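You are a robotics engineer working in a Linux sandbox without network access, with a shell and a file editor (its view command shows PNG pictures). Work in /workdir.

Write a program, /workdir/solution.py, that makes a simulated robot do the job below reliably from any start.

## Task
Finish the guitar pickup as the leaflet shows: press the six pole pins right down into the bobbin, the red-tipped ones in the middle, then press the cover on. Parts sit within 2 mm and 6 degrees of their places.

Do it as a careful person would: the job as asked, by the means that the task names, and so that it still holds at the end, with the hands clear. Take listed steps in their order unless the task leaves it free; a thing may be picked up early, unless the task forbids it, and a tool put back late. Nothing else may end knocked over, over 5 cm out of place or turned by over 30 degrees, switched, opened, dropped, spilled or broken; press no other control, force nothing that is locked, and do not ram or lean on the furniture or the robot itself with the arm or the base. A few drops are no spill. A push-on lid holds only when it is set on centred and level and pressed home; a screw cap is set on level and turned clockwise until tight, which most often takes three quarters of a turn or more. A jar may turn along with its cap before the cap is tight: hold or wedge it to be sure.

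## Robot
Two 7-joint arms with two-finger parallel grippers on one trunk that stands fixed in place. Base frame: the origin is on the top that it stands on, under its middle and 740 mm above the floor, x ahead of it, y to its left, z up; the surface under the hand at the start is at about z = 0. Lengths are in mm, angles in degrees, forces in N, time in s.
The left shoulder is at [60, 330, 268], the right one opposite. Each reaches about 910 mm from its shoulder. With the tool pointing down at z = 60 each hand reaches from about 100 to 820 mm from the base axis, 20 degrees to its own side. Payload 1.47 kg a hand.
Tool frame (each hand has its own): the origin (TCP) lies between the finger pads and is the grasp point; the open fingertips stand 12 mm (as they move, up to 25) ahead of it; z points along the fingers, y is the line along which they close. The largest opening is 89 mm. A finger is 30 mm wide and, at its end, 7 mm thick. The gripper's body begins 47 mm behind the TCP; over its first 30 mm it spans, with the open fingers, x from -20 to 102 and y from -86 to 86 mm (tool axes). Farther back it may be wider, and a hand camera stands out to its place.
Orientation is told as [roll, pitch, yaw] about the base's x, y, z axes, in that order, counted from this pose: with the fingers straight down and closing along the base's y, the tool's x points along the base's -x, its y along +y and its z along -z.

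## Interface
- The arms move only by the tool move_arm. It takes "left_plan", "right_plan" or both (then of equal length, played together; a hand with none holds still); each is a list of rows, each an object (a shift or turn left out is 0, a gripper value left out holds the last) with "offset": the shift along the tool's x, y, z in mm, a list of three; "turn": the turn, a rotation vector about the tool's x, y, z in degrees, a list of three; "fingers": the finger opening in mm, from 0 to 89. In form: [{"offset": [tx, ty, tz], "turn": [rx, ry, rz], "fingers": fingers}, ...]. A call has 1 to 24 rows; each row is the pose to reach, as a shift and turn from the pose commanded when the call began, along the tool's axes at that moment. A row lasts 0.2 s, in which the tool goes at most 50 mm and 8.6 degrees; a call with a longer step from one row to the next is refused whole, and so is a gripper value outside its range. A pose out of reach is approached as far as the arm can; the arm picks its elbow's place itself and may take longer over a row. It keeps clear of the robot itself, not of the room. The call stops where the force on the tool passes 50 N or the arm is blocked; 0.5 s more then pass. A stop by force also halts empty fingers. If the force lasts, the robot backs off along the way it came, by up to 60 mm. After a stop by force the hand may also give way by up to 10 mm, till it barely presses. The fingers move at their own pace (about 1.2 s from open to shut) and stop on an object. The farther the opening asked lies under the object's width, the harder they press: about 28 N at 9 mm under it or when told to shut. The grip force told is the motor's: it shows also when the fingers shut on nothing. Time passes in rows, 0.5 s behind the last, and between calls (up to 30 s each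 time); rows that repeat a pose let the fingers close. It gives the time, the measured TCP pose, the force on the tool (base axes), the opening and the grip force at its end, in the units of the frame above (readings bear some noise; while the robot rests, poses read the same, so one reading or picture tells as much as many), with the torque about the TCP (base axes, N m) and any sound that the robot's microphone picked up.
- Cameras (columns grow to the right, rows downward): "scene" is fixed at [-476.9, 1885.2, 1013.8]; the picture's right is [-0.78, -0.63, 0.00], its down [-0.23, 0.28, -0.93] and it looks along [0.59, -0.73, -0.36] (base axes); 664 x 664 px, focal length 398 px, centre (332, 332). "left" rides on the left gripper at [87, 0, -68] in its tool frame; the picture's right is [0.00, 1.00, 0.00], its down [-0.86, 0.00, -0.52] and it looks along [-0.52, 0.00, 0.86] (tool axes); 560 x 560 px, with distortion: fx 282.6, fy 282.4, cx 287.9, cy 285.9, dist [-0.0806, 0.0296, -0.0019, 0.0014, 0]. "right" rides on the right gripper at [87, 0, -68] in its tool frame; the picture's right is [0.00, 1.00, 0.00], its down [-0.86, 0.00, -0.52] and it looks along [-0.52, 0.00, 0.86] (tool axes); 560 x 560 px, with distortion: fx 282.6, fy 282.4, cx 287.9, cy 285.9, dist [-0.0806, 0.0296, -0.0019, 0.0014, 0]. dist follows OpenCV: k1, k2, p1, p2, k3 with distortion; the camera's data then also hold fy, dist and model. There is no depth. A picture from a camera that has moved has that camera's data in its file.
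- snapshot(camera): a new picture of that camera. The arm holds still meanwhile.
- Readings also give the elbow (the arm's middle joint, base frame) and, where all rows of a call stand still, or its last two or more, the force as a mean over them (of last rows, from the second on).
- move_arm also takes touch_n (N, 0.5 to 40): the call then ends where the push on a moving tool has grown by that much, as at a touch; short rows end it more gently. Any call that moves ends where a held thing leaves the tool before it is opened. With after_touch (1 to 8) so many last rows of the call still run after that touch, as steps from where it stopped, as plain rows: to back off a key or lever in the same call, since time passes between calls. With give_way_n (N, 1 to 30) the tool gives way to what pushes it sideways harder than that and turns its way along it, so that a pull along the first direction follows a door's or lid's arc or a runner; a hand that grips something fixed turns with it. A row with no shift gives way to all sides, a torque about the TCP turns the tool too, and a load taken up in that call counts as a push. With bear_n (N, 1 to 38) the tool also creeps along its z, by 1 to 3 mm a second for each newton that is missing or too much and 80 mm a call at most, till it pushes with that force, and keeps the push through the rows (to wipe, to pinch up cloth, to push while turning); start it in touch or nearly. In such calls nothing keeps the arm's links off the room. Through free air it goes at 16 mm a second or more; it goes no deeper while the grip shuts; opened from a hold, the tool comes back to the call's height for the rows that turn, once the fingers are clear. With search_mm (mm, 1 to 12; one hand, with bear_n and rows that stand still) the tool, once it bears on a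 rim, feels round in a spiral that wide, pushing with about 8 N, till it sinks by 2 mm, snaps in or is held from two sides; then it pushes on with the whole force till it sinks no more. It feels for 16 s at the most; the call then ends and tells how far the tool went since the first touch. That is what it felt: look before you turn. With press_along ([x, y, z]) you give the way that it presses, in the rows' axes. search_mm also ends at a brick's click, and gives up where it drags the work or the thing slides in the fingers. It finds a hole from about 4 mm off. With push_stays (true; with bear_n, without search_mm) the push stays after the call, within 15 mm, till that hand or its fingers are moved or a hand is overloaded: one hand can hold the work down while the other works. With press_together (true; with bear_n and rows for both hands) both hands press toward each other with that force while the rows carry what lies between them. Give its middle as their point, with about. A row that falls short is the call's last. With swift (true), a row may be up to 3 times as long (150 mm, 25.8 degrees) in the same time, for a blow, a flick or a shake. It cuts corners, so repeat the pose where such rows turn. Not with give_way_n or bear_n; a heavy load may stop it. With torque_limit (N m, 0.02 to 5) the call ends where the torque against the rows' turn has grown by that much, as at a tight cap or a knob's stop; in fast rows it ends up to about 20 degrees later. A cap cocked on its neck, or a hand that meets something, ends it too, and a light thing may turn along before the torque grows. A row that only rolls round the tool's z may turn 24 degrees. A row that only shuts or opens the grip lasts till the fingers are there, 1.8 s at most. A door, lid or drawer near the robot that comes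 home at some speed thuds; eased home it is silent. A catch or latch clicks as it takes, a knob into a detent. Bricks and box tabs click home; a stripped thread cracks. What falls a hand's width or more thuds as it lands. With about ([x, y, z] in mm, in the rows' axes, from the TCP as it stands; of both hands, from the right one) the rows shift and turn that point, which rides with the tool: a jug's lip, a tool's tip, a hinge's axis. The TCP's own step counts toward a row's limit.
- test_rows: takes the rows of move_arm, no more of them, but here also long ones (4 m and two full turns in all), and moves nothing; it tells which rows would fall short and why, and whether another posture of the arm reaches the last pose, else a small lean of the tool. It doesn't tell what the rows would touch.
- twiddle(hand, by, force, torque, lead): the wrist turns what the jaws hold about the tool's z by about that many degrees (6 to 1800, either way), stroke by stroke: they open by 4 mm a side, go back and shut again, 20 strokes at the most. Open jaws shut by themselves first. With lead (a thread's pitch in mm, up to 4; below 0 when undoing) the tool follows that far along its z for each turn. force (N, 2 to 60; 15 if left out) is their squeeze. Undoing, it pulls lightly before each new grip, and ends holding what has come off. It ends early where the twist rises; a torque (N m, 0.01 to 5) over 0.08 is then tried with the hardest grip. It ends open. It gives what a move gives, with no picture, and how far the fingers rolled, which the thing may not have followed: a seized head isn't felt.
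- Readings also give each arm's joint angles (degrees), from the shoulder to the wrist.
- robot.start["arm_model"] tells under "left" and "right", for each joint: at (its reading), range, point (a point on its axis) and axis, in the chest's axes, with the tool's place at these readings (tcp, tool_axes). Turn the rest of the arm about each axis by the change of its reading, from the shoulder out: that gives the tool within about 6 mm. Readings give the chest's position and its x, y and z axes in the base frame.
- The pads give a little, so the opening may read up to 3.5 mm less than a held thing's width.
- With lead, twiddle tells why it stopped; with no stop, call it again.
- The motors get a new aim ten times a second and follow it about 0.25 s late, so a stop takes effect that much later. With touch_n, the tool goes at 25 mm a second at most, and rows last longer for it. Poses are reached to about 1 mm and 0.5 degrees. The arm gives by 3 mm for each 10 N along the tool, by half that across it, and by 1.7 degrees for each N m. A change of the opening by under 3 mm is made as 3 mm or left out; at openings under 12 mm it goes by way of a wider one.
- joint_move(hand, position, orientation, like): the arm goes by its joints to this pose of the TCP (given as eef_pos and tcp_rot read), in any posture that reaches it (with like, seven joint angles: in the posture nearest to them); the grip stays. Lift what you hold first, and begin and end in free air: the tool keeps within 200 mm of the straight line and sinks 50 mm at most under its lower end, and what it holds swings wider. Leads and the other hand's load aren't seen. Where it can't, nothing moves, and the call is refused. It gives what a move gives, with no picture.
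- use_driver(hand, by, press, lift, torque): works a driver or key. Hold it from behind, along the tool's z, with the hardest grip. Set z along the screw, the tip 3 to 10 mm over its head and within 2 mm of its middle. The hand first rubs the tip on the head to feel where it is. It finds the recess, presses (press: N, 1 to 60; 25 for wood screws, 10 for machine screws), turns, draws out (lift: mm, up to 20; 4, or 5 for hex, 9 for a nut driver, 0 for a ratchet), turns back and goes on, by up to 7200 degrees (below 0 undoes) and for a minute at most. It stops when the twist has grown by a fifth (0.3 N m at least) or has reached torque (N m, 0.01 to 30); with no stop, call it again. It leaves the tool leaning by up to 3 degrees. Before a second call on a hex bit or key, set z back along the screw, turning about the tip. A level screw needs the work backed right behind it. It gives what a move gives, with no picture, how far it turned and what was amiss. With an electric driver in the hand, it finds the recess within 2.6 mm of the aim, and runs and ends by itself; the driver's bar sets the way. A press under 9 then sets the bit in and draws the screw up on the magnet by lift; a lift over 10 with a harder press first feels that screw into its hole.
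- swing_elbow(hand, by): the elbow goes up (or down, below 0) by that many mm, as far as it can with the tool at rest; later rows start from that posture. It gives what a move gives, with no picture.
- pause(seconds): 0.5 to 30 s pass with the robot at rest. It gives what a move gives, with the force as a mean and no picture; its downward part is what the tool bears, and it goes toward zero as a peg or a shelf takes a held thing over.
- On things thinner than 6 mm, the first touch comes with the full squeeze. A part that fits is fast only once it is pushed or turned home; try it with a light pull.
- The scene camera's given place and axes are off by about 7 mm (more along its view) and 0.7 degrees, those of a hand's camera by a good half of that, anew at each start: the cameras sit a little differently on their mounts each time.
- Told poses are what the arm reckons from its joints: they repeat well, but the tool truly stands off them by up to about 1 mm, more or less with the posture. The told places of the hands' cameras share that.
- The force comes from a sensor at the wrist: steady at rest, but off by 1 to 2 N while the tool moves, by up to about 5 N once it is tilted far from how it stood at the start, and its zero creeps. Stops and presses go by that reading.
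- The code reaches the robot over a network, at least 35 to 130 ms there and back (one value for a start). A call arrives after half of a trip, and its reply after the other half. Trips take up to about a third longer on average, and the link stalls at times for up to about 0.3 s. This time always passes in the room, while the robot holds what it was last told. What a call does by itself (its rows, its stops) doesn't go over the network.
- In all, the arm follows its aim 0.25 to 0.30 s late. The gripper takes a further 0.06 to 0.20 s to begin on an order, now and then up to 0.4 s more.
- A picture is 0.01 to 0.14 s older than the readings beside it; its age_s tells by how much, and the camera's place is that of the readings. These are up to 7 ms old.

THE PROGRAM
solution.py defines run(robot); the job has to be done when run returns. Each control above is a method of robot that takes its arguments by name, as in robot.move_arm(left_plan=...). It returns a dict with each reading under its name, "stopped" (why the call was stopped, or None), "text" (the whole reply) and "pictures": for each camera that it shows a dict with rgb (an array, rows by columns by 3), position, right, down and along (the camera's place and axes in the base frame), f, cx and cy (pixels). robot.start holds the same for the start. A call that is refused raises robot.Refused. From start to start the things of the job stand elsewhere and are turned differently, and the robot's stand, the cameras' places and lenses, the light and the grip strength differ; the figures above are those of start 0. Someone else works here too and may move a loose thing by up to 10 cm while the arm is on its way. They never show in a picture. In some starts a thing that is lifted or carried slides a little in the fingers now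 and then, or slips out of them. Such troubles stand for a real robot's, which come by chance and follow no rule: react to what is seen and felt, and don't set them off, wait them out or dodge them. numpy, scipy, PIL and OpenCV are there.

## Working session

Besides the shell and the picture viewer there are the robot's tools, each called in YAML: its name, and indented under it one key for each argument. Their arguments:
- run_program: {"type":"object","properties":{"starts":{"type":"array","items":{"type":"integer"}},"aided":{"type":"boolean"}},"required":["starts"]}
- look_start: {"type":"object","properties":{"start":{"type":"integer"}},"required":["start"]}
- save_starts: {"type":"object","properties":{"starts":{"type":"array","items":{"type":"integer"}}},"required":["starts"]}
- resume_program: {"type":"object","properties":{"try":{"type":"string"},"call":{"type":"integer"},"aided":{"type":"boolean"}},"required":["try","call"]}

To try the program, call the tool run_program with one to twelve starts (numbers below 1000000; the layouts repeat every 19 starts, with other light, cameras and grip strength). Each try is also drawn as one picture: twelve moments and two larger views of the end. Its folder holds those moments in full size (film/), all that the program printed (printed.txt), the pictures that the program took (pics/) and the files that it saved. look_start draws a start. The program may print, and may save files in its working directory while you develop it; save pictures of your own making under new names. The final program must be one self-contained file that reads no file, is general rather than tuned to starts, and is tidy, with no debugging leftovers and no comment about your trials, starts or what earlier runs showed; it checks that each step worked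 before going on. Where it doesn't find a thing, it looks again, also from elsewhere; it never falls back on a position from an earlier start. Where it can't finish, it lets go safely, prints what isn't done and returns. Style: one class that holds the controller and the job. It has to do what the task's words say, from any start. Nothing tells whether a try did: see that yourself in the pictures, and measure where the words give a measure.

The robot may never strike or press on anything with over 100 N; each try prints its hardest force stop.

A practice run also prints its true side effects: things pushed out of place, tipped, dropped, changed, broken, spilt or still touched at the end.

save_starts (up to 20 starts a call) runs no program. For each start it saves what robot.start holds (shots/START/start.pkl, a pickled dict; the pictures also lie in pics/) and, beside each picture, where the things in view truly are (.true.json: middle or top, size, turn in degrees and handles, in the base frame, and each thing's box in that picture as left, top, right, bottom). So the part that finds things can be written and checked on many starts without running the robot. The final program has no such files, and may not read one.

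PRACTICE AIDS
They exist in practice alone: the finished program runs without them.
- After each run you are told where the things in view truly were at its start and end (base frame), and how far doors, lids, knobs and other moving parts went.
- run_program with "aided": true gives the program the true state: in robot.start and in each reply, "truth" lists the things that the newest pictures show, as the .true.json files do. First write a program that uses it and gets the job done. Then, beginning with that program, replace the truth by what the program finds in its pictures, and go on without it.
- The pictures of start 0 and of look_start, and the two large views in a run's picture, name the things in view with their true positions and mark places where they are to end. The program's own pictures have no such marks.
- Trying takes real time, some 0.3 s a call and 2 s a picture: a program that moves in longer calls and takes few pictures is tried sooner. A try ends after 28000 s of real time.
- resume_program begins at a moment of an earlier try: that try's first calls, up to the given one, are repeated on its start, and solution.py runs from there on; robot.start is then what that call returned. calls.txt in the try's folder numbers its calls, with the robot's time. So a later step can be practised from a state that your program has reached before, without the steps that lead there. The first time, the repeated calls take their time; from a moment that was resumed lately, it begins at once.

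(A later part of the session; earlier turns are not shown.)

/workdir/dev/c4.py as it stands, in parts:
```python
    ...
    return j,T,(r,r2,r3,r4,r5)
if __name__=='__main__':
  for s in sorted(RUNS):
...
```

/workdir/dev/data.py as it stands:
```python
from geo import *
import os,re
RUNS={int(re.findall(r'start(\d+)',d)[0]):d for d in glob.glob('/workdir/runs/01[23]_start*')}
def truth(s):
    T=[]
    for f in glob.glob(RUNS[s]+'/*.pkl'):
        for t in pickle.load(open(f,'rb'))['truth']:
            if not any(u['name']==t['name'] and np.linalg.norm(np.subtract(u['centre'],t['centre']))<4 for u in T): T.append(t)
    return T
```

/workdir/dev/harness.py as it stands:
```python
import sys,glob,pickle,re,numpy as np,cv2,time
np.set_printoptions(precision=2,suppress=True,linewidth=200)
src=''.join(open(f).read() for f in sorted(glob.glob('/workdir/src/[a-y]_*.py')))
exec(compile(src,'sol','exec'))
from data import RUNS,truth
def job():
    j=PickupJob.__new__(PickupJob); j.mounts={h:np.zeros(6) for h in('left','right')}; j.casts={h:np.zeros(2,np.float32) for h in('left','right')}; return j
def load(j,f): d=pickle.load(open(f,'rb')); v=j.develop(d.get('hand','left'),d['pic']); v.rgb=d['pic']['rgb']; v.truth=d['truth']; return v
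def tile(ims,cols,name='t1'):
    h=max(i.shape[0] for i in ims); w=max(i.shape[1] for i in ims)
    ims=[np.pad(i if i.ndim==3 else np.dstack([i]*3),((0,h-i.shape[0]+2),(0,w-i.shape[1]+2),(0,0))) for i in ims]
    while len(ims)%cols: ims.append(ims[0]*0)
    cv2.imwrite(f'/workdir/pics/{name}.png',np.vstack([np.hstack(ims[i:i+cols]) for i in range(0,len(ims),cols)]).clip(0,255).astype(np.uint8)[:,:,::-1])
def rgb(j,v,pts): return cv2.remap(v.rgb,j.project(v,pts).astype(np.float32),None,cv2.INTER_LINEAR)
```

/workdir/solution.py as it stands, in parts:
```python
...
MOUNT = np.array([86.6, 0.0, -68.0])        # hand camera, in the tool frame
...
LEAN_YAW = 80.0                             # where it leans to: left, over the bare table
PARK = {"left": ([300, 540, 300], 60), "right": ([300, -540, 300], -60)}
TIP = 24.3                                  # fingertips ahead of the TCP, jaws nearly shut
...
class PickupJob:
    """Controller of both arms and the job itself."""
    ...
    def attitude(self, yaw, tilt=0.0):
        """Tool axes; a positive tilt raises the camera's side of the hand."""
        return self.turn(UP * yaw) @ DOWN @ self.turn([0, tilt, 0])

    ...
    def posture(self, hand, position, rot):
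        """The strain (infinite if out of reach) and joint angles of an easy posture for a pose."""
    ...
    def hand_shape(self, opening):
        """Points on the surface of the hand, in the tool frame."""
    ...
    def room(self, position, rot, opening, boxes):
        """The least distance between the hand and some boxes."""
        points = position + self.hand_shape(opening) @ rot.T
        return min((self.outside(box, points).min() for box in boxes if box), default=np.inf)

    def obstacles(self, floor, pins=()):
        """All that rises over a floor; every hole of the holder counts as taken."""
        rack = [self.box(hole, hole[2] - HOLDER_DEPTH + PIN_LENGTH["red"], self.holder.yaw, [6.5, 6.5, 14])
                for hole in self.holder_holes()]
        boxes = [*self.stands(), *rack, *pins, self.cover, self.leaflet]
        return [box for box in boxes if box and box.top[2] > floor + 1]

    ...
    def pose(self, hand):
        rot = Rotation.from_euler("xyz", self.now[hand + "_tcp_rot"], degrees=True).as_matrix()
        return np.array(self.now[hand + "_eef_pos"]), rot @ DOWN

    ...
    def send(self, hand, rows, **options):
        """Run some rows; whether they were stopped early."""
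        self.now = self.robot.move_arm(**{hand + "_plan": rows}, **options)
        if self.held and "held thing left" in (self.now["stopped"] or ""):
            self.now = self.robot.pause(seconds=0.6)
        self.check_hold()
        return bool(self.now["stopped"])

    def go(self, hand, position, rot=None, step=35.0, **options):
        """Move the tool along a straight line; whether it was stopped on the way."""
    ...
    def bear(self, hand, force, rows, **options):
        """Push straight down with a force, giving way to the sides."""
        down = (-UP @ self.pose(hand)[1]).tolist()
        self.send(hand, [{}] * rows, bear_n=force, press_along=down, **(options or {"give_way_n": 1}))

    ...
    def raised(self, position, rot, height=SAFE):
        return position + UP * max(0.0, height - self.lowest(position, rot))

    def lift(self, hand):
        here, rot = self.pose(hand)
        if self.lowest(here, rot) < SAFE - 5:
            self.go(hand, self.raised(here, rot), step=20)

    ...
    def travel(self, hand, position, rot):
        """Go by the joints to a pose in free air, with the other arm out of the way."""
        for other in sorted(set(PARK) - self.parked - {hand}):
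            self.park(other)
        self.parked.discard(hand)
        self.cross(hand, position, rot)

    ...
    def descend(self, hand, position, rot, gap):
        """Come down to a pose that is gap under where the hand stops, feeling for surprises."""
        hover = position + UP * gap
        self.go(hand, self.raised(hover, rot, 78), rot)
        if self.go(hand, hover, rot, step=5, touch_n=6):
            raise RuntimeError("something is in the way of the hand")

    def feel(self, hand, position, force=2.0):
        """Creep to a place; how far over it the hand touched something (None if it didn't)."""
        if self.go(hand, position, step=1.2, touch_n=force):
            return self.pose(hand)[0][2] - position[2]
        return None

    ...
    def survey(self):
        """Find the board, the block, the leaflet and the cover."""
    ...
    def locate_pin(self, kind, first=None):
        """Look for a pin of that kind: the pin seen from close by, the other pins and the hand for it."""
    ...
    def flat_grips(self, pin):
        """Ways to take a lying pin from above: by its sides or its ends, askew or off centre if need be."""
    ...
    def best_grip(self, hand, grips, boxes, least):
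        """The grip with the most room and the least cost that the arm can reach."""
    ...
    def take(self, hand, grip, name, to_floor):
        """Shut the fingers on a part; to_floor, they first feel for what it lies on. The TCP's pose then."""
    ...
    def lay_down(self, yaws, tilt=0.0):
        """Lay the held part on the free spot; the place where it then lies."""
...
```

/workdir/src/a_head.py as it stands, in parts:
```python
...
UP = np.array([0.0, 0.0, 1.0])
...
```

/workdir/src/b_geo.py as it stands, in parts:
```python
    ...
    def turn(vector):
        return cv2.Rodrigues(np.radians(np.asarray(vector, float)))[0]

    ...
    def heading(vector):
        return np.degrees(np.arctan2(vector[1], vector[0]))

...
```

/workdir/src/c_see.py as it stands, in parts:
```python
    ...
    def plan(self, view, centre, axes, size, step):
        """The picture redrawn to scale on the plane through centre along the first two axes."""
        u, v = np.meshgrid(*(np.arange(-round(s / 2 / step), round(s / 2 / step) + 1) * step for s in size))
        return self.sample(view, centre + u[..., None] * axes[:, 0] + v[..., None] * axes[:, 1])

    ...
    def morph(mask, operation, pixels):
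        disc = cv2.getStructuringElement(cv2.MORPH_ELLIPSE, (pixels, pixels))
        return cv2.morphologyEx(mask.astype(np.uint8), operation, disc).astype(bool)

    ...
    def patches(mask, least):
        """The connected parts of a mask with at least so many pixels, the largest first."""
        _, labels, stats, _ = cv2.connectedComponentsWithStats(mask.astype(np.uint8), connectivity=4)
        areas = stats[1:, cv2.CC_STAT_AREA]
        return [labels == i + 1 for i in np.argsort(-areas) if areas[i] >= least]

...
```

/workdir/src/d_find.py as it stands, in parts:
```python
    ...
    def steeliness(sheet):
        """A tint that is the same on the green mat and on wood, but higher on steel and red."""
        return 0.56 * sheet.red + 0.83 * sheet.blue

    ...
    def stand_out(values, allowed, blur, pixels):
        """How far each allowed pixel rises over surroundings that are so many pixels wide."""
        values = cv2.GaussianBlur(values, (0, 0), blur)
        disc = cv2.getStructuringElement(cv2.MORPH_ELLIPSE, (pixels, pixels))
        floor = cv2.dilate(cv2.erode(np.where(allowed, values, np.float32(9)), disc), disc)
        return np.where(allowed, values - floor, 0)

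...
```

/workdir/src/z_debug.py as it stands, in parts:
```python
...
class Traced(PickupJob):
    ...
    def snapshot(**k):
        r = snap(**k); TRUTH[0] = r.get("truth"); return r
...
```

run_program:
  starts: [38,39,40,41,42,43,45,46,47,51,54,55]
  aided: true

```text
start 38: the program ran to its end; ended at 14 s after 10 calls; force stops 0; side effects: none; picture: runs/018_start38/film.png
truly, at the start (base frame, mm): clamped pickup bobbin middle [297.0, -76.0, 29.0], turned -138.0 degrees; plain pole pin middle [217.0, 157.0, 22.0], turned -85.0 degrees; plain pole pin middle [222.0, 109.0, 22.0], turned -85.0 degrees; red-tipped pole pin middle [219.0, 133.0, 23.0], turned -85.0 degrees; red-tipped pole pin middle [253.0, 112.0, 23.0], turned -85.0 degrees; plain pole pin middle [317.0, 160.0, 13.0], turned 5.0 degrees; plain pole pin middle [251.0, 136.0, 22.0], turned -85.0 degrees; cream pickup cover middle [305.0, -202.0, 10.0], turned -1.0 degrees; pickup leaflet middle [510.0, -57.0, 133.0], turned -94.0 degrees; pickup board middle [257.0, 6.0, 9.0], turned -85.0 degrees
truly, at the end (base frame, mm): clamped pickup bobbin middle [297.0, -76.0, 29.0], turned -138.0 degrees; plain pole pin middle [217.0, 157.0, 22.0], turned -85.0 degrees; red-tipped pole pin middle [219.0, 133.0, 23.0], turned -85.0 degrees; plain pole pin middle [317.0, 160.0, 13.0], turned 5.0 degrees; plain pole pin middle [251.0, 136.0, 22.0], turned -85.0 degrees; cream pickup cover middle [305.0, -202.0, 10.0], turned -1.0 degrees; pickup board middle [257.0, 6.0, 9.0], turned -85.0 degrees; pickup leaflet middle [510.0, -57.0, 133.0], turned -94.0 degrees

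start 39: the program ran to its end; ended at 9 s after 6 calls; force stops 0; side effects: none; picture: runs/018_start39/film.png
truly, at the start (base frame, mm): clamped pickup bobbin middle [248.0, -106.0, 29.0], turned -88.0 degrees; plain pole pin middle [228.0, 47.0, 22.0], turned -88.0 degrees; plain pole pin middle [229.0, -1.0, 22.0], turned -88.0 degrees; red-tipped pole pin middle [228.0, 23.0, 23.0], turned -88.0 degrees; red-tipped pole pin middle [261.0, 0.0, 23.0], turned -88.0 degrees; plain pole pin middle [329.0, 82.0, 13.0], turned -127.0 degrees; plain pole pin middle [260.0, 24.0, 22.0], turned -88.0 degrees; cream pickup cover middle [310.0, -219.0, 17.0], turned -142.0 degrees; pickup leaflet middle [547.0, -94.0, 133.0], turned -92.0 degrees; pickup board middle [258.0, -106.0, 9.0], turned -88.0 degrees
truly, at the end (base frame, mm): clamped pickup bobbin middle [248.0, -106.0, 29.0], turned -88.0 degrees; plain pole pin middle [329.0, 82.0, 13.0], turned -127.0 degrees; cream pickup cover middle [310.0, -219.0, 17.0], turned -142.0 degrees; pickup board middle [258.0, -106.0, 9.0], turned -88.0 degrees; pickup leaflet middle [547.0, -94.0, 133.0], turned -92.0 degrees

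start 40: the program ran to its end; ended at 23 s after 18 calls; force stops 0; side effects: none; picture: runs/018_start40/film.png
truly, at the start (base frame, mm): clamped pickup bobbin middle [244.0, -30.0, 29.0], turned -170.0 degrees; plain pole pin middle [230.0, 151.0, 22.0], turned -90.0 degrees; plain pole pin middle [243.0, 75.0, 13.0], turned -86.0 degrees; red-tipped pole pin middle [200.0, 165.0, 13.0], turned -85.0 degrees; red-tipped pole pin middle [262.0, 103.0, 23.0], turned -90.0 degrees; plain pole pin middle [317.0, 145.0, 13.0], turned -99.0 degrees; plain pole pin middle [262.0, 127.0, 22.0], turned -90.0 degrees; cream pickup cover middle [252.0, -179.0, 17.0], turned 108.0 degrees; pickup leaflet middle [516.0, -118.0, 133.0], turned -85.0 degrees; pickup board middle [256.0, -3.0, 9.0], turned -90.0 degrees
truly, at the end (base frame, mm): clamped pickup bobbin middle [244.0, -30.0, 29.0], turned -170.0 degrees; plain pole pin middle [230.0, 151.0, 22.0], turned -90.0 degrees; red-tipped pole pin middle [200.0, 165.0, 13.0], turned -85.0 degrees; plain pole pin middle [317.0, 145.0, 13.0], turned -99.0 degrees; plain pole pin middle [262.0, 127.0, 22.0], turned -90.0 degrees; cream pickup cover middle [252.0, -179.0, 17.0], turned 108.0 degrees; pickup board middle [256.0, -3.0, 9.0], turned -90.0 degrees; pickup leaflet middle [516.0, -118.0, 133.0], turned -85.0 degrees

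start 41: the program ran to its end; ended at 20 s after 14 calls; force stops 0; side effects: none; picture: runs/018_start41/film.png
truly, at the start (base frame, mm): clamped pickup bobbin middle [243.0, -65.0, 29.0], turned -95.0 degrees; plain pole pin middle [239.0, 90.0, 22.0], turned -95.0 degrees; plain pole pin middle [235.0, 42.0, 22.0], turned -95.0 degrees; red-tipped pole pin middle [237.0, 66.0, 23.0], turned -95.0 degrees; red-tipped pole pin middle [276.0, 22.0, 13.0], turned -107.0 degrees; plain pole pin middle [336.0, 51.0, 13.0], turned 176.0 degrees; plain pole pin middle [313.0, 44.0, 13.0], turned 138.0 degrees; cream pickup cover middle [183.0, -182.0, 17.0], turned -123.0 degrees; pickup leaflet middle [517.0, -200.0, 133.0], turned -99.0 degrees; pickup board middle [253.0, -65.0, 9.0], turned -95.0 degrees
truly, at the end (base frame, mm): clamped pickup bobbin middle [243.0, -65.0, 29.0], turned -95.0 degrees; plain pole pin middle [239.0, 90.0, 22.0], turned -95.0 degrees; plain pole pin middle [235.0, 42.0, 22.0], turned -95.0 degrees; red-tipped pole pin middle [237.0, 66.0, 23.0], turned -95.0 degrees; red-tipped pole pin middle [276.0, 22.0, 13.0], turned -107.0 degrees; plain pole pin middle [336.0, 51.0, 13.0], turned 176.0 degrees; plain pole pin middle [313.0, 44.0, 13.0], turned 138.0 degrees; cream pickup cover middle [183.0, -182.0, 17.0], turned -123.0 degrees; pickup board middle [253.0, -65.0, 9.0], turned -95.0 degrees; pickup leaflet middle [517.0, -200.0, 133.0], turned -99.0 degrees

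start 42: the program ran to its end; ended at 44 s after 34 calls; force stops 0; side effects: none; picture: runs/018_start42/film.png
truly, at the start (base frame, mm): clamped pickup bobbin middle [245.0, -10.0, 29.0], turned -90.0 degrees; plain pole pin middle [186.0, 169.0, 13.0], turned -95.0 degrees; plain pole pin middle [221.0, 73.0, 13.0], turned -119.0 degrees; red-tipped pole pin middle [210.0, 161.0, 13.0], turned 74.0 degrees; red-tipped pole pin middle [261.0, 96.0, 23.0], turned -90.0 degrees; plain pole pin middle [303.0, 191.0, 3.0], turned -158.0 degrees; plain pole pin middle [300.0, 102.0, 13.0], turned -124.0 degrees; cream pickup cover middle [210.0, -121.0, 17.0], turned 6.0 degrees; pickup leaflet middle [517.0, -84.0, 133.0], turned -77.0 degrees; pickup board middle [255.0, -10.0, 9.0], turned -90.0 degrees
truly, at the end (base frame, mm): clamped pickup bobbin middle [245.0, -10.0, 29.0], turned -90.0 degrees; plain pole pin middle [186.0, 169.0, 13.0], turned -95.0 degrees; plain pole pin middle [221.0, 73.0, 13.0], turned -119.0 degrees; red-tipped pole pin middle [210.0, 161.0, 13.0], turned 74.0 degrees; red-tipped pole pin middle [261.0, 96.0, 23.0], turned -90.0 degrees; plain pole pin middle [303.0, 191.0, 3.0], turned -158.0 degrees; plain pole pin middle [300.0, 102.0, 13.0], turned -124.0 degrees; cream pickup cover middle [210.0, -121.0, 17.0], turned 6.0 degrees; pickup board middle [255.0, -10.0, 9.0], turned -90.0 degrees; pickup leaflet middle [517.0, -84.0, 133.0], turned -77.0 degrees

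start 43: the program ran to its end; ended at 19 s after 14 calls; force stops 0; side effects: none; picture: runs/018_start43/film.png
truly, at the start (base frame, mm): clamped pickup bobbin middle [246.0, -23.0, 29.0], turned -90.0 degrees; plain pole pin middle [229.0, 131.0, 22.0], turned -90.0 degrees; plain pole pin middle [230.0, 83.0, 22.0], turned -90.0 degrees; red-tipped pole pin middle [198.0, 149.0, 13.0], turned -160.0 degrees; red-tipped pole pin middle [262.0, 83.0, 23.0], turned -90.0 degrees; plain pole pin middle [326.0, 192.0, 3.0], turned 11.0 degrees; plain pole pin middle [300.0, 96.0, 13.0], turned -155.0 degrees; cream pickup cover middle [233.0, -185.0, 17.0], turned -4.0 degrees; pickup leaflet middle [512.0, -108.0, 133.0], turned -102.0 degrees; pickup board middle [256.0, -23.0, 9.0], turned -90.0 degrees
truly, at the end (base frame, mm): clamped pickup bobbin middle [246.0, -23.0, 29.0], turned -90.0 degrees; plain pole pin middle [229.0, 131.0, 22.0], turned -90.0 degrees; plain pole pin middle [230.0, 83.0, 22.0], turned -90.0 degrees; red-tipped pole pin middle [198.0, 149.0, 13.0], turned -160.0 degrees; red-tipped pole pin middle [262.0, 83.0, 23.0], turned -90.0 degrees; plain pole pin middle [326.0, 192.0, 3.0], turned 11.0 degrees; plain pole pin middle [300.0, 96.0, 13.0], turned -155.0 degrees; cream pickup cover middle [233.0, -185.0, 17.0], turned -4.0 degrees; pickup board middle [256.0, -23.0, 9.0], turned -90.0 degrees; pickup leaflet middle [512.0, -108.0, 133.0], turned -102.0 degrees

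start 45: the program ran to its end; ended at 23 s after 18 calls; force stops 0; side effects: none; picture: runs/018_start45/film.png
truly, at the start (base frame, mm): clamped pickup bobbin middle [272.0, -115.0, 29.0], turned -63.0 degrees; plain pole pin middle [209.0, 48.0, 13.0], turned 179.0 degrees; plain pole pin middle [229.0, -4.0, 22.0], turned -90.0 degrees; red-tipped pole pin middle [261.0, -4.0, 23.0], turned -90.0 degrees; plain pole pin middle [287.0, 74.0, 13.0], turned -30.0 degrees; plain pole pin middle [261.0, 20.0, 22.0], turned -90.0 degrees; cream pickup cover middle [279.0, -272.0, 17.0], turned 157.0 degrees; pickup leaflet middle [538.0, -174.0, 133.0], turned -96.0 degrees; pickup board middle [255.0, -110.0, 9.0], turned -90.0 degrees
truly, at the end (base frame, mm): clamped pickup bobbin middle [272.0, -115.0, 29.0], turned -63.0 degrees; plain pole pin middle [209.0, 48.0, 13.0], turned 179.0 degrees; red-tipped pole pin middle [164.0, 31.0, 3.0], turned 92.0 degrees; plain pole pin middle [287.0, 74.0, 13.0], turned -30.0 degrees; plain pole pin middle [261.0, 20.0, 22.0], turned -90.0 degrees; cream pickup cover middle [279.0, -272.0, 17.0], turned 157.0 degrees; pickup board middle [255.0, -110.0, 9.0], turned -90.0 degrees

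start 46: the program ran to its end; ended at 23 s after 18 calls; force stops 0; side effects: none; picture: runs/018_start46/film.png
truly, at the start (base frame, mm): clamped pickup bobbin middle [245.0, -160.0, 29.0], turned -90.0 degrees; plain pole pin middle [193.0, 24.0, 13.0], turned -46.0 degrees; plain pole pin middle [229.0, -54.0, 22.0], turned -90.0 degrees; red-tipped pole pin middle [200.0, -43.0, 13.0], turned -93.0 degrees; red-tipped pole pin middle [272.0, -77.0, 13.0], turned 9.0 degrees; plain pole pin middle [275.0, 14.0, 13.0], turned 35.0 degrees; plain pole pin middle [261.0, -30.0, 22.0], turned -90.0 degrees; cream pickup cover middle [287.0, -273.0, 17.0], turned 59.0 degrees; pickup leaflet middle [523.0, -212.0, 133.0], turned -73.0 degrees; pickup board middle [255.0, -160.0, 9.0], turned -90.0 degrees
truly, at the end (base frame, mm): clamped pickup bobbin middle [245.0, -160.0, 29.0], turned -90.0 degrees; plain pole pin middle [193.0, 24.0, 13.0], turned -46.0 degrees; plain pole pin middle [275.0, 14.0, 13.0], turned 35.0 degrees; cream pickup cover middle [287.0, -273.0, 17.0], turned 59.0 degrees; pickup board middle [255.0, -160.0, 9.0], turned -90.0 degrees; pickup leaflet middle [523.0, -212.0, 133.0], turned -73.0 degrees

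start 47: the program ran to its end; ended at 28 s after 22 calls; force stops 0; side effects: none; picture: runs/018_start47/film.png
truly, at the start (base frame, mm): clamped pickup bobbin middle [223.0, -67.0, 29.0], turned -144.0 degrees; plain pole pin middle [211.0, 134.0, 13.0], turned -112.0 degrees; plain pole pin middle [228.0, 63.0, 22.0], turned -92.0 degrees; red-tipped pole pin middle [228.0, 87.0, 23.0], turned -92.0 degrees; red-tipped pole pin middle [260.0, 62.0, 23.0], turned -92.0 degrees; plain pole pin middle [335.0, 95.0, 13.0], turned 118.0 degrees; plain pole pin middle [286.0, 75.0, 13.0], turned -137.0 degrees; cream pickup cover middle [163.0, -217.0, 17.0], turned -49.0 degrees; pickup leaflet middle [528.0, -64.0, 133.0], turned -87.0 degrees; pickup board middle [250.0, -44.0, 9.0], turned -92.0 degrees
truly, at the end (base frame, mm): clamped pickup bobbin middle [223.0, -67.0, 29.0], turned -144.0 degrees; plain pole pin middle [211.0, 134.0, 13.0], turned -112.0 degrees; plain pole pin middle [228.0, 63.0, 22.0], turned -92.0 degrees; red-tipped pole pin middle [228.0, 87.0, 23.0], turned -92.0 degrees; red-tipped pole pin middle [260.0, 62.0, 23.0], turned -92.0 degrees; plain pole pin middle [335.0, 95.0, 13.0], turned 118.0 degrees; plain pole pin middle [286.0, 75.0, 13.0], turned -137.0 degrees; cream pickup cover middle [163.0, -217.0, 17.0], turned -49.0 degrees; pickup board middle [250.0, -44.0, 9.0], turned -92.0 degrees; pickup leaflet middle [528.0, -64.0, 133.0], turned -87.0 degrees

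start 51: the program ran to its end; ended at 23 s after 14 calls; force stops 0; side effects: none; picture: runs/018_start51/film.png
truly, at the start (base frame, mm): clamped pickup bobbin middle [274.0, -226.0, 29.0], turned -87.0 degrees; plain pole pin middle [217.0, 19.0, 13.0], turned 4.0 degrees; plain pole pin middle [229.0, -54.0, 22.0], turned -90.0 degrees; red-tipped pole pin middle [229.0, -30.0, 23.0], turned -90.0 degrees; red-tipped pole pin middle [271.0, -107.0, 13.0], turned -42.0 degrees; plain pole pin middle [356.0, 6.0, 3.0], turned 50.0 degrees; plain pole pin middle [261.0, -30.0, 22.0], turned -90.0 degrees; cream pickup cover middle [312.0, -338.0, 17.0], turned -18.0 degrees; pickup leaflet middle [517.0, -42.0, 133.0], turned -102.0 degrees; pickup board middle [255.0, -160.0, 9.0], turned -90.0 degrees
truly, at the end (base frame, mm): clamped pickup bobbin middle [274.0, -226.0, 29.0], turned -87.0 degrees; plain pole pin middle [217.0, 19.0, 13.0], turned 4.0 degrees; plain pole pin middle [356.0, 6.0, 3.0], turned 50.0 degrees; cream pickup cover middle [312.0, -338.0, 17.0], turned -18.0 degrees; pickup board middle [255.0, -160.0, 9.0], turned -90.0 degrees; pickup leaflet middle [517.0, -42.0, 133.0], turned -102.0 degrees

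start 54: the program ran to its end; ended at 26 s after 18 calls; force stops 0; side effects: none; picture: runs/018_start54/film.png
truly, at the start (base frame, mm): clamped pickup bobbin middle [245.0, -60.0, 29.0], turned -90.0 degrees; plain pole pin middle [229.0, 94.0, 22.0], turned -90.0 degrees; plain pole pin middle [206.0, 27.0, 13.0], turned -30.0 degrees; red-tipped pole pin middle [229.0, 70.0, 23.0], turned -90.0 degrees; red-tipped pole pin middle [256.0, 22.0, 13.0], turned -144.0 degrees; plain pole pin middle [250.0, 139.0, 3.0], turned 94.0 degrees; plain pole pin middle [261.0, 70.0, 22.0], turned -90.0 degrees; cream pickup cover middle [314.0, -207.0, 17.0], turned 70.0 degrees; pickup leaflet middle [508.0, -65.0, 133.0], turned -101.0 degrees; pickup board middle [255.0, -60.0, 9.0], turned -90.0 degrees
truly, at the end (base frame, mm): clamped pickup bobbin middle [245.0, -60.0, 29.0], turned -90.0 degrees; plain pole pin middle [250.0, 139.0, 3.0], turned 94.0 degrees; cream pickup cover middle [314.0, -207.0, 17.0], turned 70.0 degrees; pickup board middle [255.0, -60.0, 9.0], turned -90.0 degrees; pickup leaflet middle [508.0, -65.0, 133.0], turned -101.0 degrees

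start 55: the program ran to its end; ended at 25 s after 18 calls; force stops 0; side effects: none; picture: runs/018_start55/film.png
truly, at the start (base frame, mm): clamped pickup bobbin middle [253.0, -16.0, 29.0], turned -86.0 degrees; plain pole pin middle [234.0, 182.0, 3.0], turned -137.0 degrees; plain pole pin middle [230.0, 89.0, 22.0], turned -86.0 degrees; red-tipped pole pin middle [227.0, 155.0, 13.0], turned -123.0 degrees; red-tipped pole pin middle [315.0, 25.0, 13.0], turned 171.0 degrees; plain pole pin middle [310.0, 171.0, 13.0], turned -160.0 degrees; plain pole pin middle [260.0, 115.0, 22.0], turned -86.0 degrees; cream pickup cover middle [201.0, -128.0, 17.0], turned -6.0 degrees; pickup leaflet middle [547.0, 47.0, 133.0], turned -89.0 degrees; pickup board middle [263.0, -16.0, 9.0], turned -86.0 degrees
truly, at the end (base frame, mm): clamped pickup bobbin middle [253.0, -16.0, 29.0], turned -86.0 degrees; plain pole pin middle [234.0, 182.0, 3.0], turned -137.0 degrees; red-tipped pole pin middle [227.0, 155.0, 13.0], turned -123.0 degrees; plain pole pin middle [310.0, 171.0, 13.0], turned -160.0 degrees; cream pickup cover middle [201.0, -128.0, 17.0], turned -6.0 degrees; pickup board middle [263.0, -16.0, 9.0], turned -86.0 degrees; pickup leaflet middle [547.0, 47.0, 133.0], turned -89.0 degrees
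```

```bash
cd /workdir/dev; cat > c7.py <<'E'
from harness import *
import sys
def taper(j,view,top,floor,dbg=None):
    # crude relocation for the test: the blob nearest the expected place
    step=0.5
    sheet=j.plan(view,np.array([top[0],top[1],floor+3]),np.eye(3),(60,60),step)
    rise=j.stand_out(j.steeliness(sheet),sheet.seen,0.7/step,25)
    parts=j.patches(j.morph(rise>0.075,cv2.MORPH_OPEN,5),150)
    part=min(parts,key=lambda p:np.linalg.norm(sheet.points[p].mean(0)[:2]-top[:2]))
    core=j.morph(part,cv2.MORPH_DILATE,5)&(rise>0.55*np.percentile(rise[part],70))
    pts=sheet.points[j.patches(core,1)[0]]; mid=pts.mean(0); al=np.linalg.svd(pts-mid,full_matrices=False)[2][0]
    if al@[0.3,1,0]<0: al=-al
    axes=j.turn(UP*j.heading(al))
    for it in range(2):
        s=j.plan(view,mid,axes,(23,10),0.2)
        u,v=np.moveaxis(((s.points-mid)@axes)[...,:2],-1,0)
        t=j.steeliness(s)
        inside=(abs(u)<6)&(abs(v)<2); out=(abs(u)>10)|(abs(v)>4.2)
        lo,hi=np.median(t[out]),np.median(t[inside])
        w=np.clip(((cv2.GaussianBlur(t,(0,0),1.2)-lo)/(hi-lo)-0.3)/0.4,0,1)*(abs(u)<10.5)*(abs(v)<4)
        cu,cv=(w*u).sum()/w.sum(),(w*v).sum()/w.sum()
        u,v=u-cu,v-cv
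        ang=np.degrees((w*u*v).sum()/((w*u*u).sum()-(w*v*v).sum()))
        mid=mid+axes@[cu,cv,0]; axes=axes@j.turn(UP*ang)
    side=w*(abs(v)>1.7); cen=w*(abs(v)<1.2)
    a=(side*u).sum()/side.sum()-(cen*u).sum()/cen.sum()
    b=(w*u*v*v).sum()/(w*v*v).sum()
    # ends only
    prof=w.sum(0)*0.2; uu=u[0]; 
    def endw(sg):
        c=w[abs(v[:,0])<1.0].mean(0); e=(c*(sg*uu>5)).sum()*0.2+5
        return prof[(sg*uu>e-1.4)&(sg*uu<e-0.2)].mean()/prof[(sg*uu>e-5)&(sg*uu<e-2.5)].mean()
    dbg.append(np.vstack([rgb(j,view,s.points)*1.5,np.dstack([w*255]*3)]))
    return a,b,endw(1)-endw(-1),hi-lo
if __name__=='__main__':
    ims=[]
    for f in sorted(glob.glob('/workdir/runs/018_start*/p*.pkl')):
        j=job(); v=load(j,f); t=v.truth
        try: r=taper(j,v,np.array(t['centre']),t['centre'][2]-3,ims)
        except Exception as e: print(f,e); continue
        print(len(ims)-1,f[23:-4],np.round(r,2),end=' | ' if len(ims)%2 else '\n')
    tile(ims,8)
E
python3 c7.py
```

```text
0 38/p001 [ 0.37  0.21 -0.    0.15] | 1 38/p002 [ 0.1   0.03 -0.04  0.15]
2 39/p001 [-0.13 -0.12  0.11  0.17] | 3 40/p001 [0.04 0.02 0.09 0.16]
4 40/p002 [-0.06 -0.05  0.1   0.16] | 5 40/p003 [-0.04  0.06 -0.26  0.14]
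6 40/p004 [-0.05 -0.01  0.09  0.14] | 7 41/p001 [-0.2  -0.13  0.21  0.14]
8 41/p002 [ 1.31  0.78 -0.06  0.14] | 9 41/p003 [1.07 0.56 0.   0.14]
10 42/p001 [-0.06 -0.01  0.02  0.16] | 11 42/p002 [-0.12 -0.08  0.    0.16]
12 42/p003 [-0.63 -0.35 -0.06  0.15] | 13 42/p004 [-0.38 -0.26  0.15  0.15]
14 42/p005 [-0.03 -0.04  0.12  0.17] | 15 42/p006 [-0.17 -0.14  0.11  0.18]
16 42/p007 [-0.13 -0.08 -0.14  0.16] | 17 42/p008 [-0.19 -0.13  0.14  0.16]
18 43/p001 [-0.22 -0.1  -0.05  0.18] | 19 43/p002 [0.01 0.01 0.13 0.16]
20 43/p003 [-0.1  -0.09  0.02  0.16] | 21 45/p001 [ 0.59  0.37 -0.22  0.14]
22 45/p002 [0.86 0.47 0.13 0.14] | 23 45/p003 [0.09 0.1  0.23 0.15]
24 45/p004 [0.02 0.06 0.15 0.14] | 25 46/p001 [0.04 0.01 0.06 0.13]
26 46/p002 [ 0.15  0.13 -0.02  0.14] | 27 46/p003 [-0.68 -0.63  0.14  0.13]
28 46/p004 [-0.84 -0.8   0.11  0.13] | 29 47/p001 [-0.29 -0.22 -0.14  0.19]
30 47/p002 [-0.06 -0.06  0.08  0.18] | 31 47/p003 [-0.12 -0.11  0.09  0.19]
32 47/p004 [ 0.16  0.2  -0.13  0.16] | 33 47/p005 [ 0.36  0.34 -0.06  0.16]
34 51/p001 [0.1  0.06 0.1  0.17] | 35 51/p002 [-0.08 -0.05  0.09  0.14]
36 51/p003 [-0.35 -0.21 -0.1   0.14] | 37 54/p001 [ 0.62  0.43 -0.12  0.15]
38 54/p002 [-0.04  0.01 -0.18  0.15] | 39 54/p003 [-0.01 -0.   -0.03  0.17]
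40 54/p004 [-0.03  0.03 -0.11  0.18] | 41 55/p001 [-0.74 -0.81  0.46  0.16]
42 55/p002 [-0.24 -0.63  0.58  0.16] | 43 55/p003 [-0.02 -0.03 -0.06  0.15]
44 55/p004 [ 0.03  0.04 -0.14  0.15] | 
```

View /workdir/pics/t1.png

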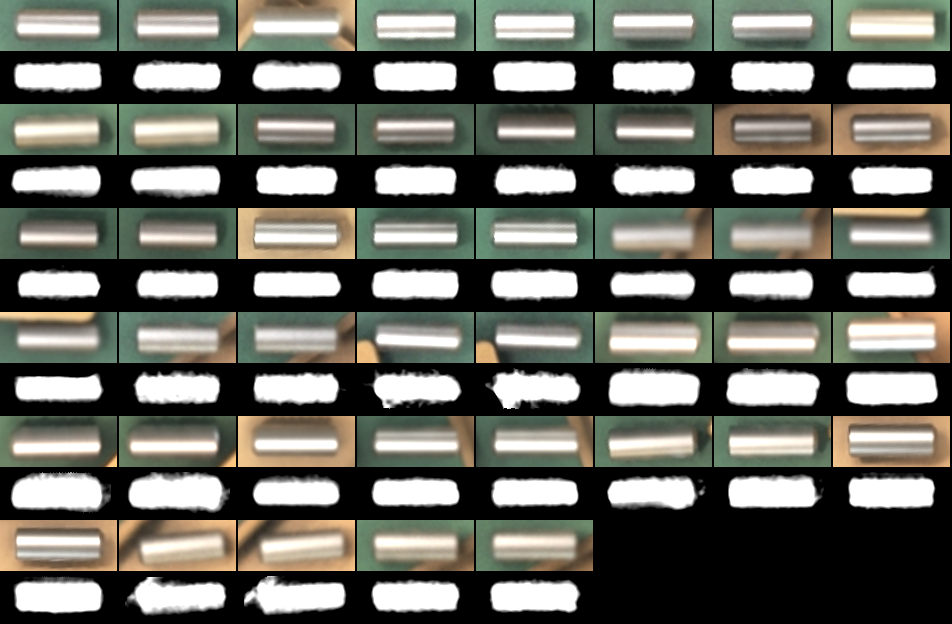

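```bash
cd /workdir/dev; sed -i 's|dbg.append(np.vstack(\[rgb(j,view,s.points)\*1.5,np.dstack(\[w\*255\]\*3)\]))|big=j.plan(view,mid,axes,(23,10),0.1); im=cv2.remap(view.rgb,j.project(view,big.points).astype(np.float32),None,cv2.INTER_CUBIC).astype(float); dbg.append(255*(im/np.percentile(im,99.5)).clip(0,1)**1.0)|; s|tile(ims,8)|tile(ims,5)|' c7.py; python3 c7.py >/dev/null
```

```text
(no output)
```

View /workdir/pics/t1.png

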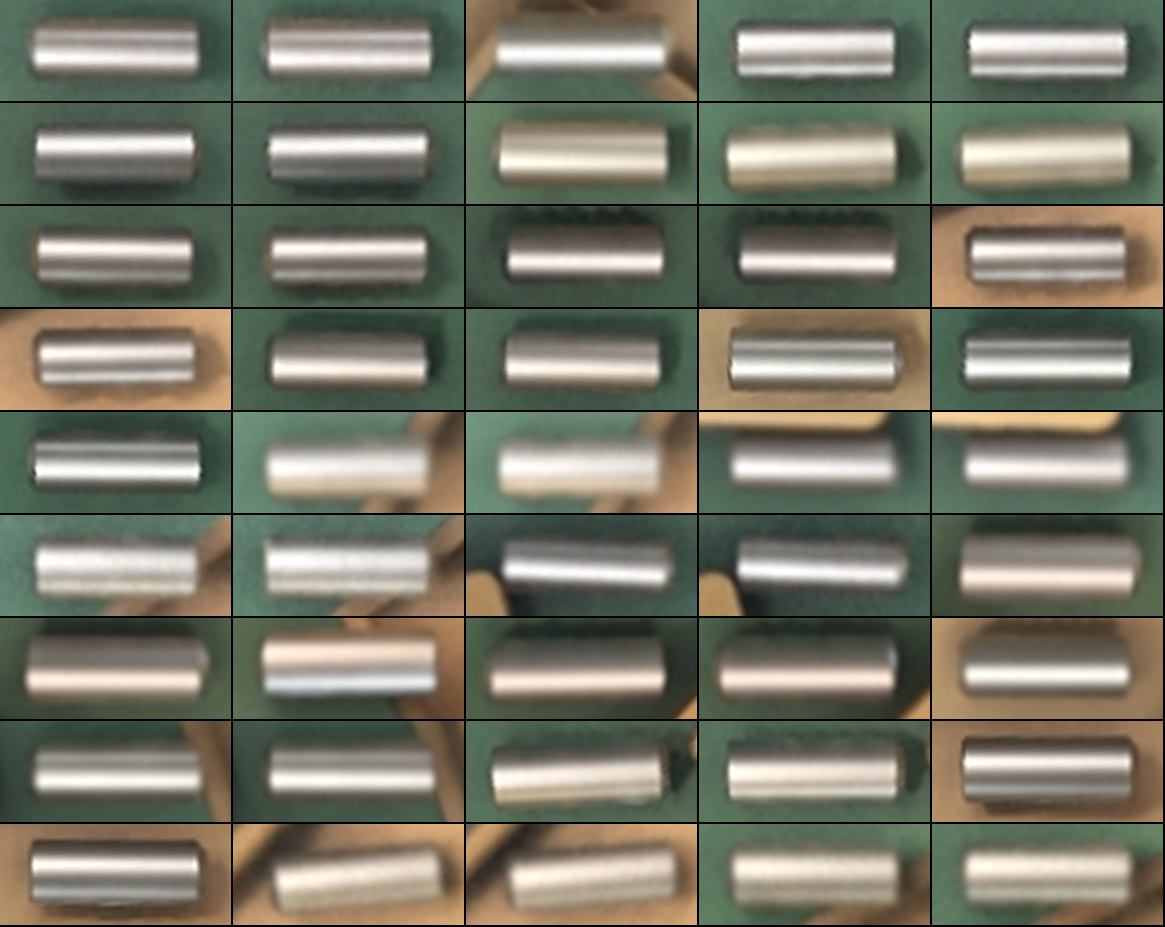

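```bash
cd /workdir; cat src/[a-y]_*.py > solution.py; cat >> solution.py <<'E'
import pickle
def run(robot):
    robot.start["arm_model"] = pickle.load(open("/workdir/shots/1/start.pkl", "rb"))["arm_model"]
    j = PickupJob(robot)
    def show(tag):
        l = j.now
        r = robot.snapshot(camera="left")
        print(tag, l["left_eef_pos"], l["left_contact_force"], l["left_opening"], (l["stopped"] or "")[20:70], [x for x in l["text"].split("\n") if "heard" in x], [(t["centre"], t["tilt"]) for t in r["truth"] if "pin" in t["name"] and t["centre"][1] < -125])
    j.send("left", [{"fingers": 14.0}])
    rot = j.attitude(91.7)
    for k in range(2):
        p = np.array([249.7 + 0.3, -131.4 - 10, 47 + TIP])
        j.go("left", p + UP * 60, rot)
        j.descend("left", p, rot, 10)
        j.feel("left", p - UP * 2); show("touch")
        j.send("left", [{"fingers": 0.0}]); j.send("left", [{}]); show("shut")
        j.go("left", j.pose("left")[0] + UP * 6, step=1, touch_n=4); show("up6")
        if k == 0:
            j.send("left", [{"fingers": 14.0}]); show("open")
    j.go("left", j.pose("left")[0] + UP * 16, step=2, touch_n=4); show("up22")
    j.lift("left"); show("lift")
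    j.go("left", j.pose("left")[0], j.attitude(91.7, 50)); show("tilt")
E
```

```text
(no output)
```

resume_program:
  try: "015_start1"
  call: 406
  aided: true

```text
start 1: the program ran to its end; ended at 662 s after 29 calls; force stops 0; side effects: none; picture: runs/019_start1/film.png
truly, at the start (base frame, mm): clamped pickup bobbin middle [248.0, -106.0, 29.0], turned -88.0 degrees; plain pole pin middle [228.0, 47.0, 22.0], turned -88.0 degrees; plain pole pin middle [229.0, -1.0, 22.0], turned -88.0 degrees; red-tipped pole pin middle [228.0, 23.0, 23.0], turned -88.0 degrees; red-tipped pole pin middle [261.0, 0.0, 23.0], turned -88.0 degrees; plain pole pin middle [329.0, 82.0, 13.0], turned -127.0 degrees; plain pole pin middle [260.0, 24.0, 22.0], turned -88.0 degrees; cream pickup cover middle [310.0, -219.0, 17.0], turned -142.0 degrees; pickup leaflet middle [547.0, -94.0, 133.0], turned -92.0 degrees; pickup board middle [258.0, -106.0, 9.0], turned -88.0 degrees
truly, at the end (base frame, mm): clamped pickup bobbin middle [248.0, -106.0, 29.0], turned -89.0 degrees; plain pole pin middle [248.0, -91.0, 41.0], turned -110.0 degrees; plain pole pin middle [248.0, -80.0, 41.0], turned -112.0 degrees; red-tipped pole pin middle [248.0, -101.0, 42.0], turned -57.0 degrees; cream pickup cover middle [310.0, -219.0, 17.0], turned -142.0 degrees; pickup board middle [258.0, -106.0, 9.0], turned -88.0 degrees; pickup leaflet middle [547.0, -94.0, 133.0], turned -92.0 degrees
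touch [250.1, -141.9, 71.9] [-0.2, 0.4, 0.5] 13.9 eft hand): the force on the tool changed by as muc [] [([249.0, -132.0, 41.0], 180)]
shut [250.3, -142.3, 73.4] [-0.6, -0.3, 3.5] 0.0  [] []
up6 [250.4, -141.1, 74.5] [0.1, -0.2, 0.2] 0.0 ft hand): the held thing left the tool; the comman [] []
open [250.3, -141.3, 74.7] [0.2, -0.1, 0.0] 13.9  [] [([249.0, -132.0, 41.0], 180)]
touch [249.8, -141.5, 71.8] [-0.5, 0.3, 0.1] 13.9 eft hand): the force on the tool changed by as muc [] [([249.0, -132.0, 41.0], 180)]
shut [250.2, -142.3, 73.5] [-0.2, 0.0, 3.3] 0.0  [] []
up6 [250.1, -141.1, 76.4] [-0.4, 0.0, 0.2] 0.0 ft hand): the held thing left the tool; the comman [] []
up22 [249.7, -141.2, 93.1] [0.0, -0.1, 0.3] 0.0  [] []
lift [250.0, -140.6, 133.9] [-0.5, 0.0, 0.2] 0.0  [] [([249.0, -132.0, 41.0], 180)]
tilt [249.8, -140.6, 133.6] [-0.4, -0.3, 0.1] 0.0  [] []
```

```bash
cd /workdir; python3 - <<'E'
s=open('solution.py').read()
a=s.index("    for k in range(2):\n        p = np.array([249.7")
s=s[:a]+'''    for force, op, tilt in ((10, 4.0, 0), (20, 4.5, 0), (20, 0.0, 0), (12, 4.0, -10)):
        rot = j.attitude(91.7, tilt)
        p = np.array([249.7 + 0.3, -131.4 - 10, 47 + TIP]) if not tilt else np.array([250, -131.4 + 2, 47]) - rot @ [15, 0, TIP]
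        j.go("left", p + UP * 60, rot)
        j.descend("left", p, rot, 10)
        j.feel("left", p - UP * 2)
        j.send("left", [{}] * 12, bear_n=force); show("bear %s %s %s" % (force, op, tilt))
        j.send("left", [{"fingers": op}]); j.send("left", [{}]); show("shut")
        j.go("left", j.pose("left")[0] + UP * 8, step=1); show("up")
        j.send("left", [{"fingers": 14.0}])
'''
open('solution.py','w').write(s)
E
```

```text
(no output)
```

resume_program:
  try: "015_start1"
  call: 406
  aided: true

```text
start 1: the program ran to its end; ended at 698 s after 49 calls; force stops 0; side effects: pu bobbin is still touched; picture: runs/020_start1/film.png
truly, at the start (base frame, mm): clamped pickup bobbin middle [248.0, -106.0, 29.0], turned -88.0 degrees; plain pole pin middle [228.0, 47.0, 22.0], turned -88.0 degrees; plain pole pin middle [229.0, -1.0, 22.0], turned -88.0 degrees; red-tipped pole pin middle [228.0, 23.0, 23.0], turned -88.0 degrees; red-tipped pole pin middle [261.0, 0.0, 23.0], turned -88.0 degrees; plain pole pin middle [329.0, 82.0, 13.0], turned -127.0 degrees; plain pole pin middle [260.0, 24.0, 22.0], turned -88.0 degrees; cream pickup cover middle [310.0, -219.0, 17.0], turned -142.0 degrees; pickup leaflet middle [547.0, -94.0, 133.0], turned -92.0 degrees; pickup board middle [258.0, -106.0, 9.0], turned -88.0 degrees
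truly, at the end (base frame, mm): clamped pickup bobbin middle [249.0, -107.0, 29.0], turned -88.0 degrees; plain pole pin middle [249.0, -91.0, 41.0], turned -110.0 degrees; plain pole pin middle [248.0, -81.0, 41.0], turned -112.0 degrees; red-tipped pole pin middle [249.0, -102.0, 42.0], turned -57.0 degrees; red-tipped pole pin middle [249.0, -112.0, 42.0], turned 138.0 degrees; plain pole pin middle [249.0, -133.0, 41.0], turned 168.0 degrees; plain pole pin middle [249.0, -122.0, 41.0], turned -89.0 degrees; cream pickup cover middle [311.0, -219.0, 17.0], turned -142.0 degrees; pickup board middle [259.0, -107.0, 9.0], turned -88.0 degrees; pickup leaflet middle [547.0, -94.0, 133.0], turned -92.0 degrees
bear 10 4.0 0 [249.8, -142.5, 72.0] [-2.0, 4.7, 10.8] 13.9  [] [([249.0, -132.0, 41.0], 180)]
shut [249.3, -143.2, 71.6] [-2.0, 1.1, 7.4] 5.5  [] [([249.0, -132.0, 41.0], 179)]
up [249.7, -141.8, 75.1] [-0.1, 0.3, 0.1] 4.1 eft hand): the held thing left the tool; the comma [] [([249.0, -132.0, 41.0], 180)]
bear 20 4.5 0 [249.9, -142.8, 71.5] [-3.6, 7.0, 19.8] 14.9  [] [([249.0, -133.0, 41.0], 180)]
shut [249.3, -144.5, 71.6] [-3.3, 3.1, 17.7] 5.5  [] [([249.0, -133.0, 41.0], 179)]
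up [249.5, -144.0, 71.7] [-0.8, -2.7, 4.1] 5.5  [] [([249.0, -132.0, 41.0], 179)]
bear 20 0.0 0 [250.5, -143.1, 71.3] [-3.8, 7.5, 19.8] 14.9  [] [([249.0, -133.0, 41.0], 180)]
shut [250.6, -144.2, 71.6] [-3.1, 4.7, 19.3] 5.5  [] [([250.0, -133.0, 41.0], 177)]
up [250.4, -143.8, 71.8] [0.7, -3.7, 2.9] 5.5  [] [([250.0, -133.0, 41.0], 177)]
bear 12 4.0 -10 [249.3, -119.7, 68.9] [-2.3, 1.2, 12.8] 16.1  [] [([249.0, -133.0, 41.0], 180)]
shut [249.4, -119.7, 68.9] [-1.9, 0.2, 10.8] 16.1  [] [([249.0, -133.0, 41.0], 180)]
up [249.3, -119.4, 68.9] [0.8, -6.6, -4.5] 16.1  [] [([249.0, -133.0, 41.0], 180)]
```

```bash
cd /workdir; python3 - <<'E'
s=open('solution.py').read()
s=s.replace("((10, 4.0, 0), (20, 4.5, 0), (20, 0.0, 0), (12, 4.0, -10))","((20, 4.5, 0), (20, 0.0, 0), (30, 4.5, 0))")
s=s.replace('''j.go("left", j.pose("left")[0] + UP * 8, step=1); show("up")''','''j.bear("left", 1, 6); show("unload")
        j.go("left", j.pose("left")[0] + UP * 6, step=1); show("up")''').replace('j.send("left", [{}] * 12, bear_n=force)','j.bear("left", force, 12)')
open('solution.py','w').write(s)
E
```

```text
(no output)
```

resume_program:
  try: "015_start1"
  call: 406
  aided: true

```text
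start 1: the program ran to its end; ended at 684 s after 43 calls; force stops 0; side effects: none; picture: runs/021_start1/film.png
truly, at the start (base frame, mm): clamped pickup bobbin middle [248.0, -106.0, 29.0], turned -88.0 degrees; plain pole pin middle [228.0, 47.0, 22.0], turned -88.0 degrees; plain pole pin middle [229.0, -1.0, 22.0], turned -88.0 degrees; red-tipped pole pin middle [228.0, 23.0, 23.0], turned -88.0 degrees; red-tipped pole pin middle [261.0, 0.0, 23.0], turned -88.0 degrees; plain pole pin middle [329.0, 82.0, 13.0], turned -127.0 degrees; plain pole pin middle [260.0, 24.0, 22.0], turned -88.0 degrees; cream pickup cover middle [310.0, -219.0, 17.0], turned -142.0 degrees; pickup leaflet middle [547.0, -94.0, 133.0], turned -92.0 degrees; pickup board middle [258.0, -106.0, 9.0], turned -88.0 degrees
truly, at the end (base frame, mm): clamped pickup bobbin middle [248.0, -106.0, 29.0], turned -89.0 degrees; plain pole pin middle [248.0, -90.0, 41.0], turned -110.0 degrees; plain pole pin middle [248.0, -80.0, 41.0], turned -112.0 degrees; red-tipped pole pin middle [248.0, -101.0, 42.0], turned -58.0 degrees; red-tipped pole pin middle [248.0, -111.0, 42.0], turned 138.0 degrees; plain pole pin middle [249.0, -132.0, 41.0], turned 166.0 degrees; plain pole pin middle [249.0, -121.0, 41.0], turned -89.0 degrees; cream pickup cover middle [310.0, -219.0, 17.0], turned -142.0 degrees; pickup board middle [258.0, -106.0, 9.0], turned -88.0 degrees; pickup leaflet middle [547.0, -94.0, 133.0], turned -92.0 degrees
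bear 20 4.5 0 [249.8, -142.5, 71.6] [-0.6, -0.2, 19.0] 14.4  [] [([249.0, -132.0, 41.0], 180)]
shut [250.6, -143.4, 73.1] [0.0, 0.7, 3.7] 0.0  [] []
unload [250.6, -142.2, 73.4] [-0.1, 0.3, 0.8] 0.0  [] []
up [250.4, -142.1, 76.5] [-0.1, -0.1, -0.1] 4.1 ft hand): the held thing left the tool; the comman [] [([249.0, -132.0, 41.0], 180)]
bear 20 0.0 0 [250.0, -142.4, 71.3] [-1.4, 0.4, 21.2] 14.9  [] [([249.0, -132.0, 41.0], 180)]
shut [250.2, -142.5, 71.5] [-0.9, -0.4, 20.7] 5.5  [] [([249.0, -132.0, 41.0], 177)]
unload [249.4, -142.1, 73.1] [-0.3, -1.0, 3.7] 0.0  [] []
up [249.3, -140.2, 75.2] [-0.2, -0.1, 0.1] 0.0 ft hand): the held thing left the tool; the comman [] []
bear 30 4.5 0 [250.4, -142.8, 71.6] [1.6, -3.0, 27.7] 12.7  [] [([249.0, -132.0, 41.0], 180)]
shut [249.9, -142.7, 71.6] [-0.6, -1.9, 28.1] 5.3  [] [([249.0, -132.0, 41.0], 180)]
unload [247.6, -138.3, 73.7] [-0.5, -0.4, 1.4] 4.1 ft hand): the held thing left the tool; the comman [] [([249.0, -132.0, 41.0], 180)]
up [247.8, -138.0, 79.0] [-0.2, 0.2, 0.1] 4.1  [] [([249.0, -132.0, 41.0], 180)]
```

```bash
cd /workdir; cat src/[a-y]_*.py > solution.py; cat >> solution.py <<'E'
import pickle
def run(robot):
    j = PickupJob(robot)
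    L = pickle.load(open("/workdir/dev/layouts.pkl", "rb"))
    mine = [t for t in robot.start["truth"] if "bobbin" in t["name"] or "board" in t["name"]]
    T = min(L.values(), key=lambda T: sum(min([np.linalg.norm(np.subtract(t["centre"], u["centre"])) for u in T if u["name"] == t["name"]] + [99]) for t in mine))
    for hand in PARK: j.go(hand, j.pose(hand)[0] + [-100, 0, 20])
    j.survey()
    j.free_spot = lambda: np.array([345., 340, 0])
    t = max((t for t in T if "plain" in t["name"] and t["tilt"] > 45), key=lambda t: t["centre"][0])
    pin, others, hand = j.locate_pin("plain", np.array(t["centre"], float))
    grip = j.best_grip(hand, j.flat_grips(pin), j.obstacles(pin.top[2] - 6, others), 1.0)
    position, rot = j.take(hand, grip, "pin", to_floor=True)
    j.held.middle = (pin.top - position) @ rot
    yaw = LEAN_YAW + j.heading(rot[:, 1]) - 90 - pin.yaw - grip.skew
    pin, others, hand = j.locate_pin("plain", j.lay_down([yaw, yaw + 180]))
    p = pin.top - UP * 3
    j.grip("left", 89)
    n = 0
    for yaw, tilt, ray in ((-90, -35, 30), (90, -35, 30), (0, -35, 40), (180, -35, 40), (-90, -10, 0)):
        rot = j.attitude(pin.yaw + yaw, tilt)
        pos = np.array([0, 0, 8 - (j.hand_shape(89) @ rot.T)[:, 2].min()])
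        eye = pos + rot @ MOUNT
        pos[:2] += (p - j.turn(UP * (pin.yaw + yaw))[:, 0] * (eye[2] - 3) * np.tan(np.radians(ray)) - eye)[:2]
        if max(j.posture("left", q, rot)[0] for q in (pos, j.raised(pos, rot))) > 8 or j.room(pos, rot, 89, [j.leaflet, j.board]) < 5: print("skip", yaw, end=" "); continue
        j.travel("left", j.raised(pos, rot), rot); j.go("left", pos + UP * 25, rot); j.go("left", pos, rot, step=4, touch_n=4)
        r = robot.snapshot(camera="left"); n += 1
        pickle.dump({"pic": dict(r["pictures"]["left"]), "truth": dict(p=p, yaw=pin.yaw, view=yaw, mounts=j.mounts, casts=j.casts)}, open("p%03d.pkl" % n, "wb"))
        j.lift("left")
E
```

```text
(no output)
```

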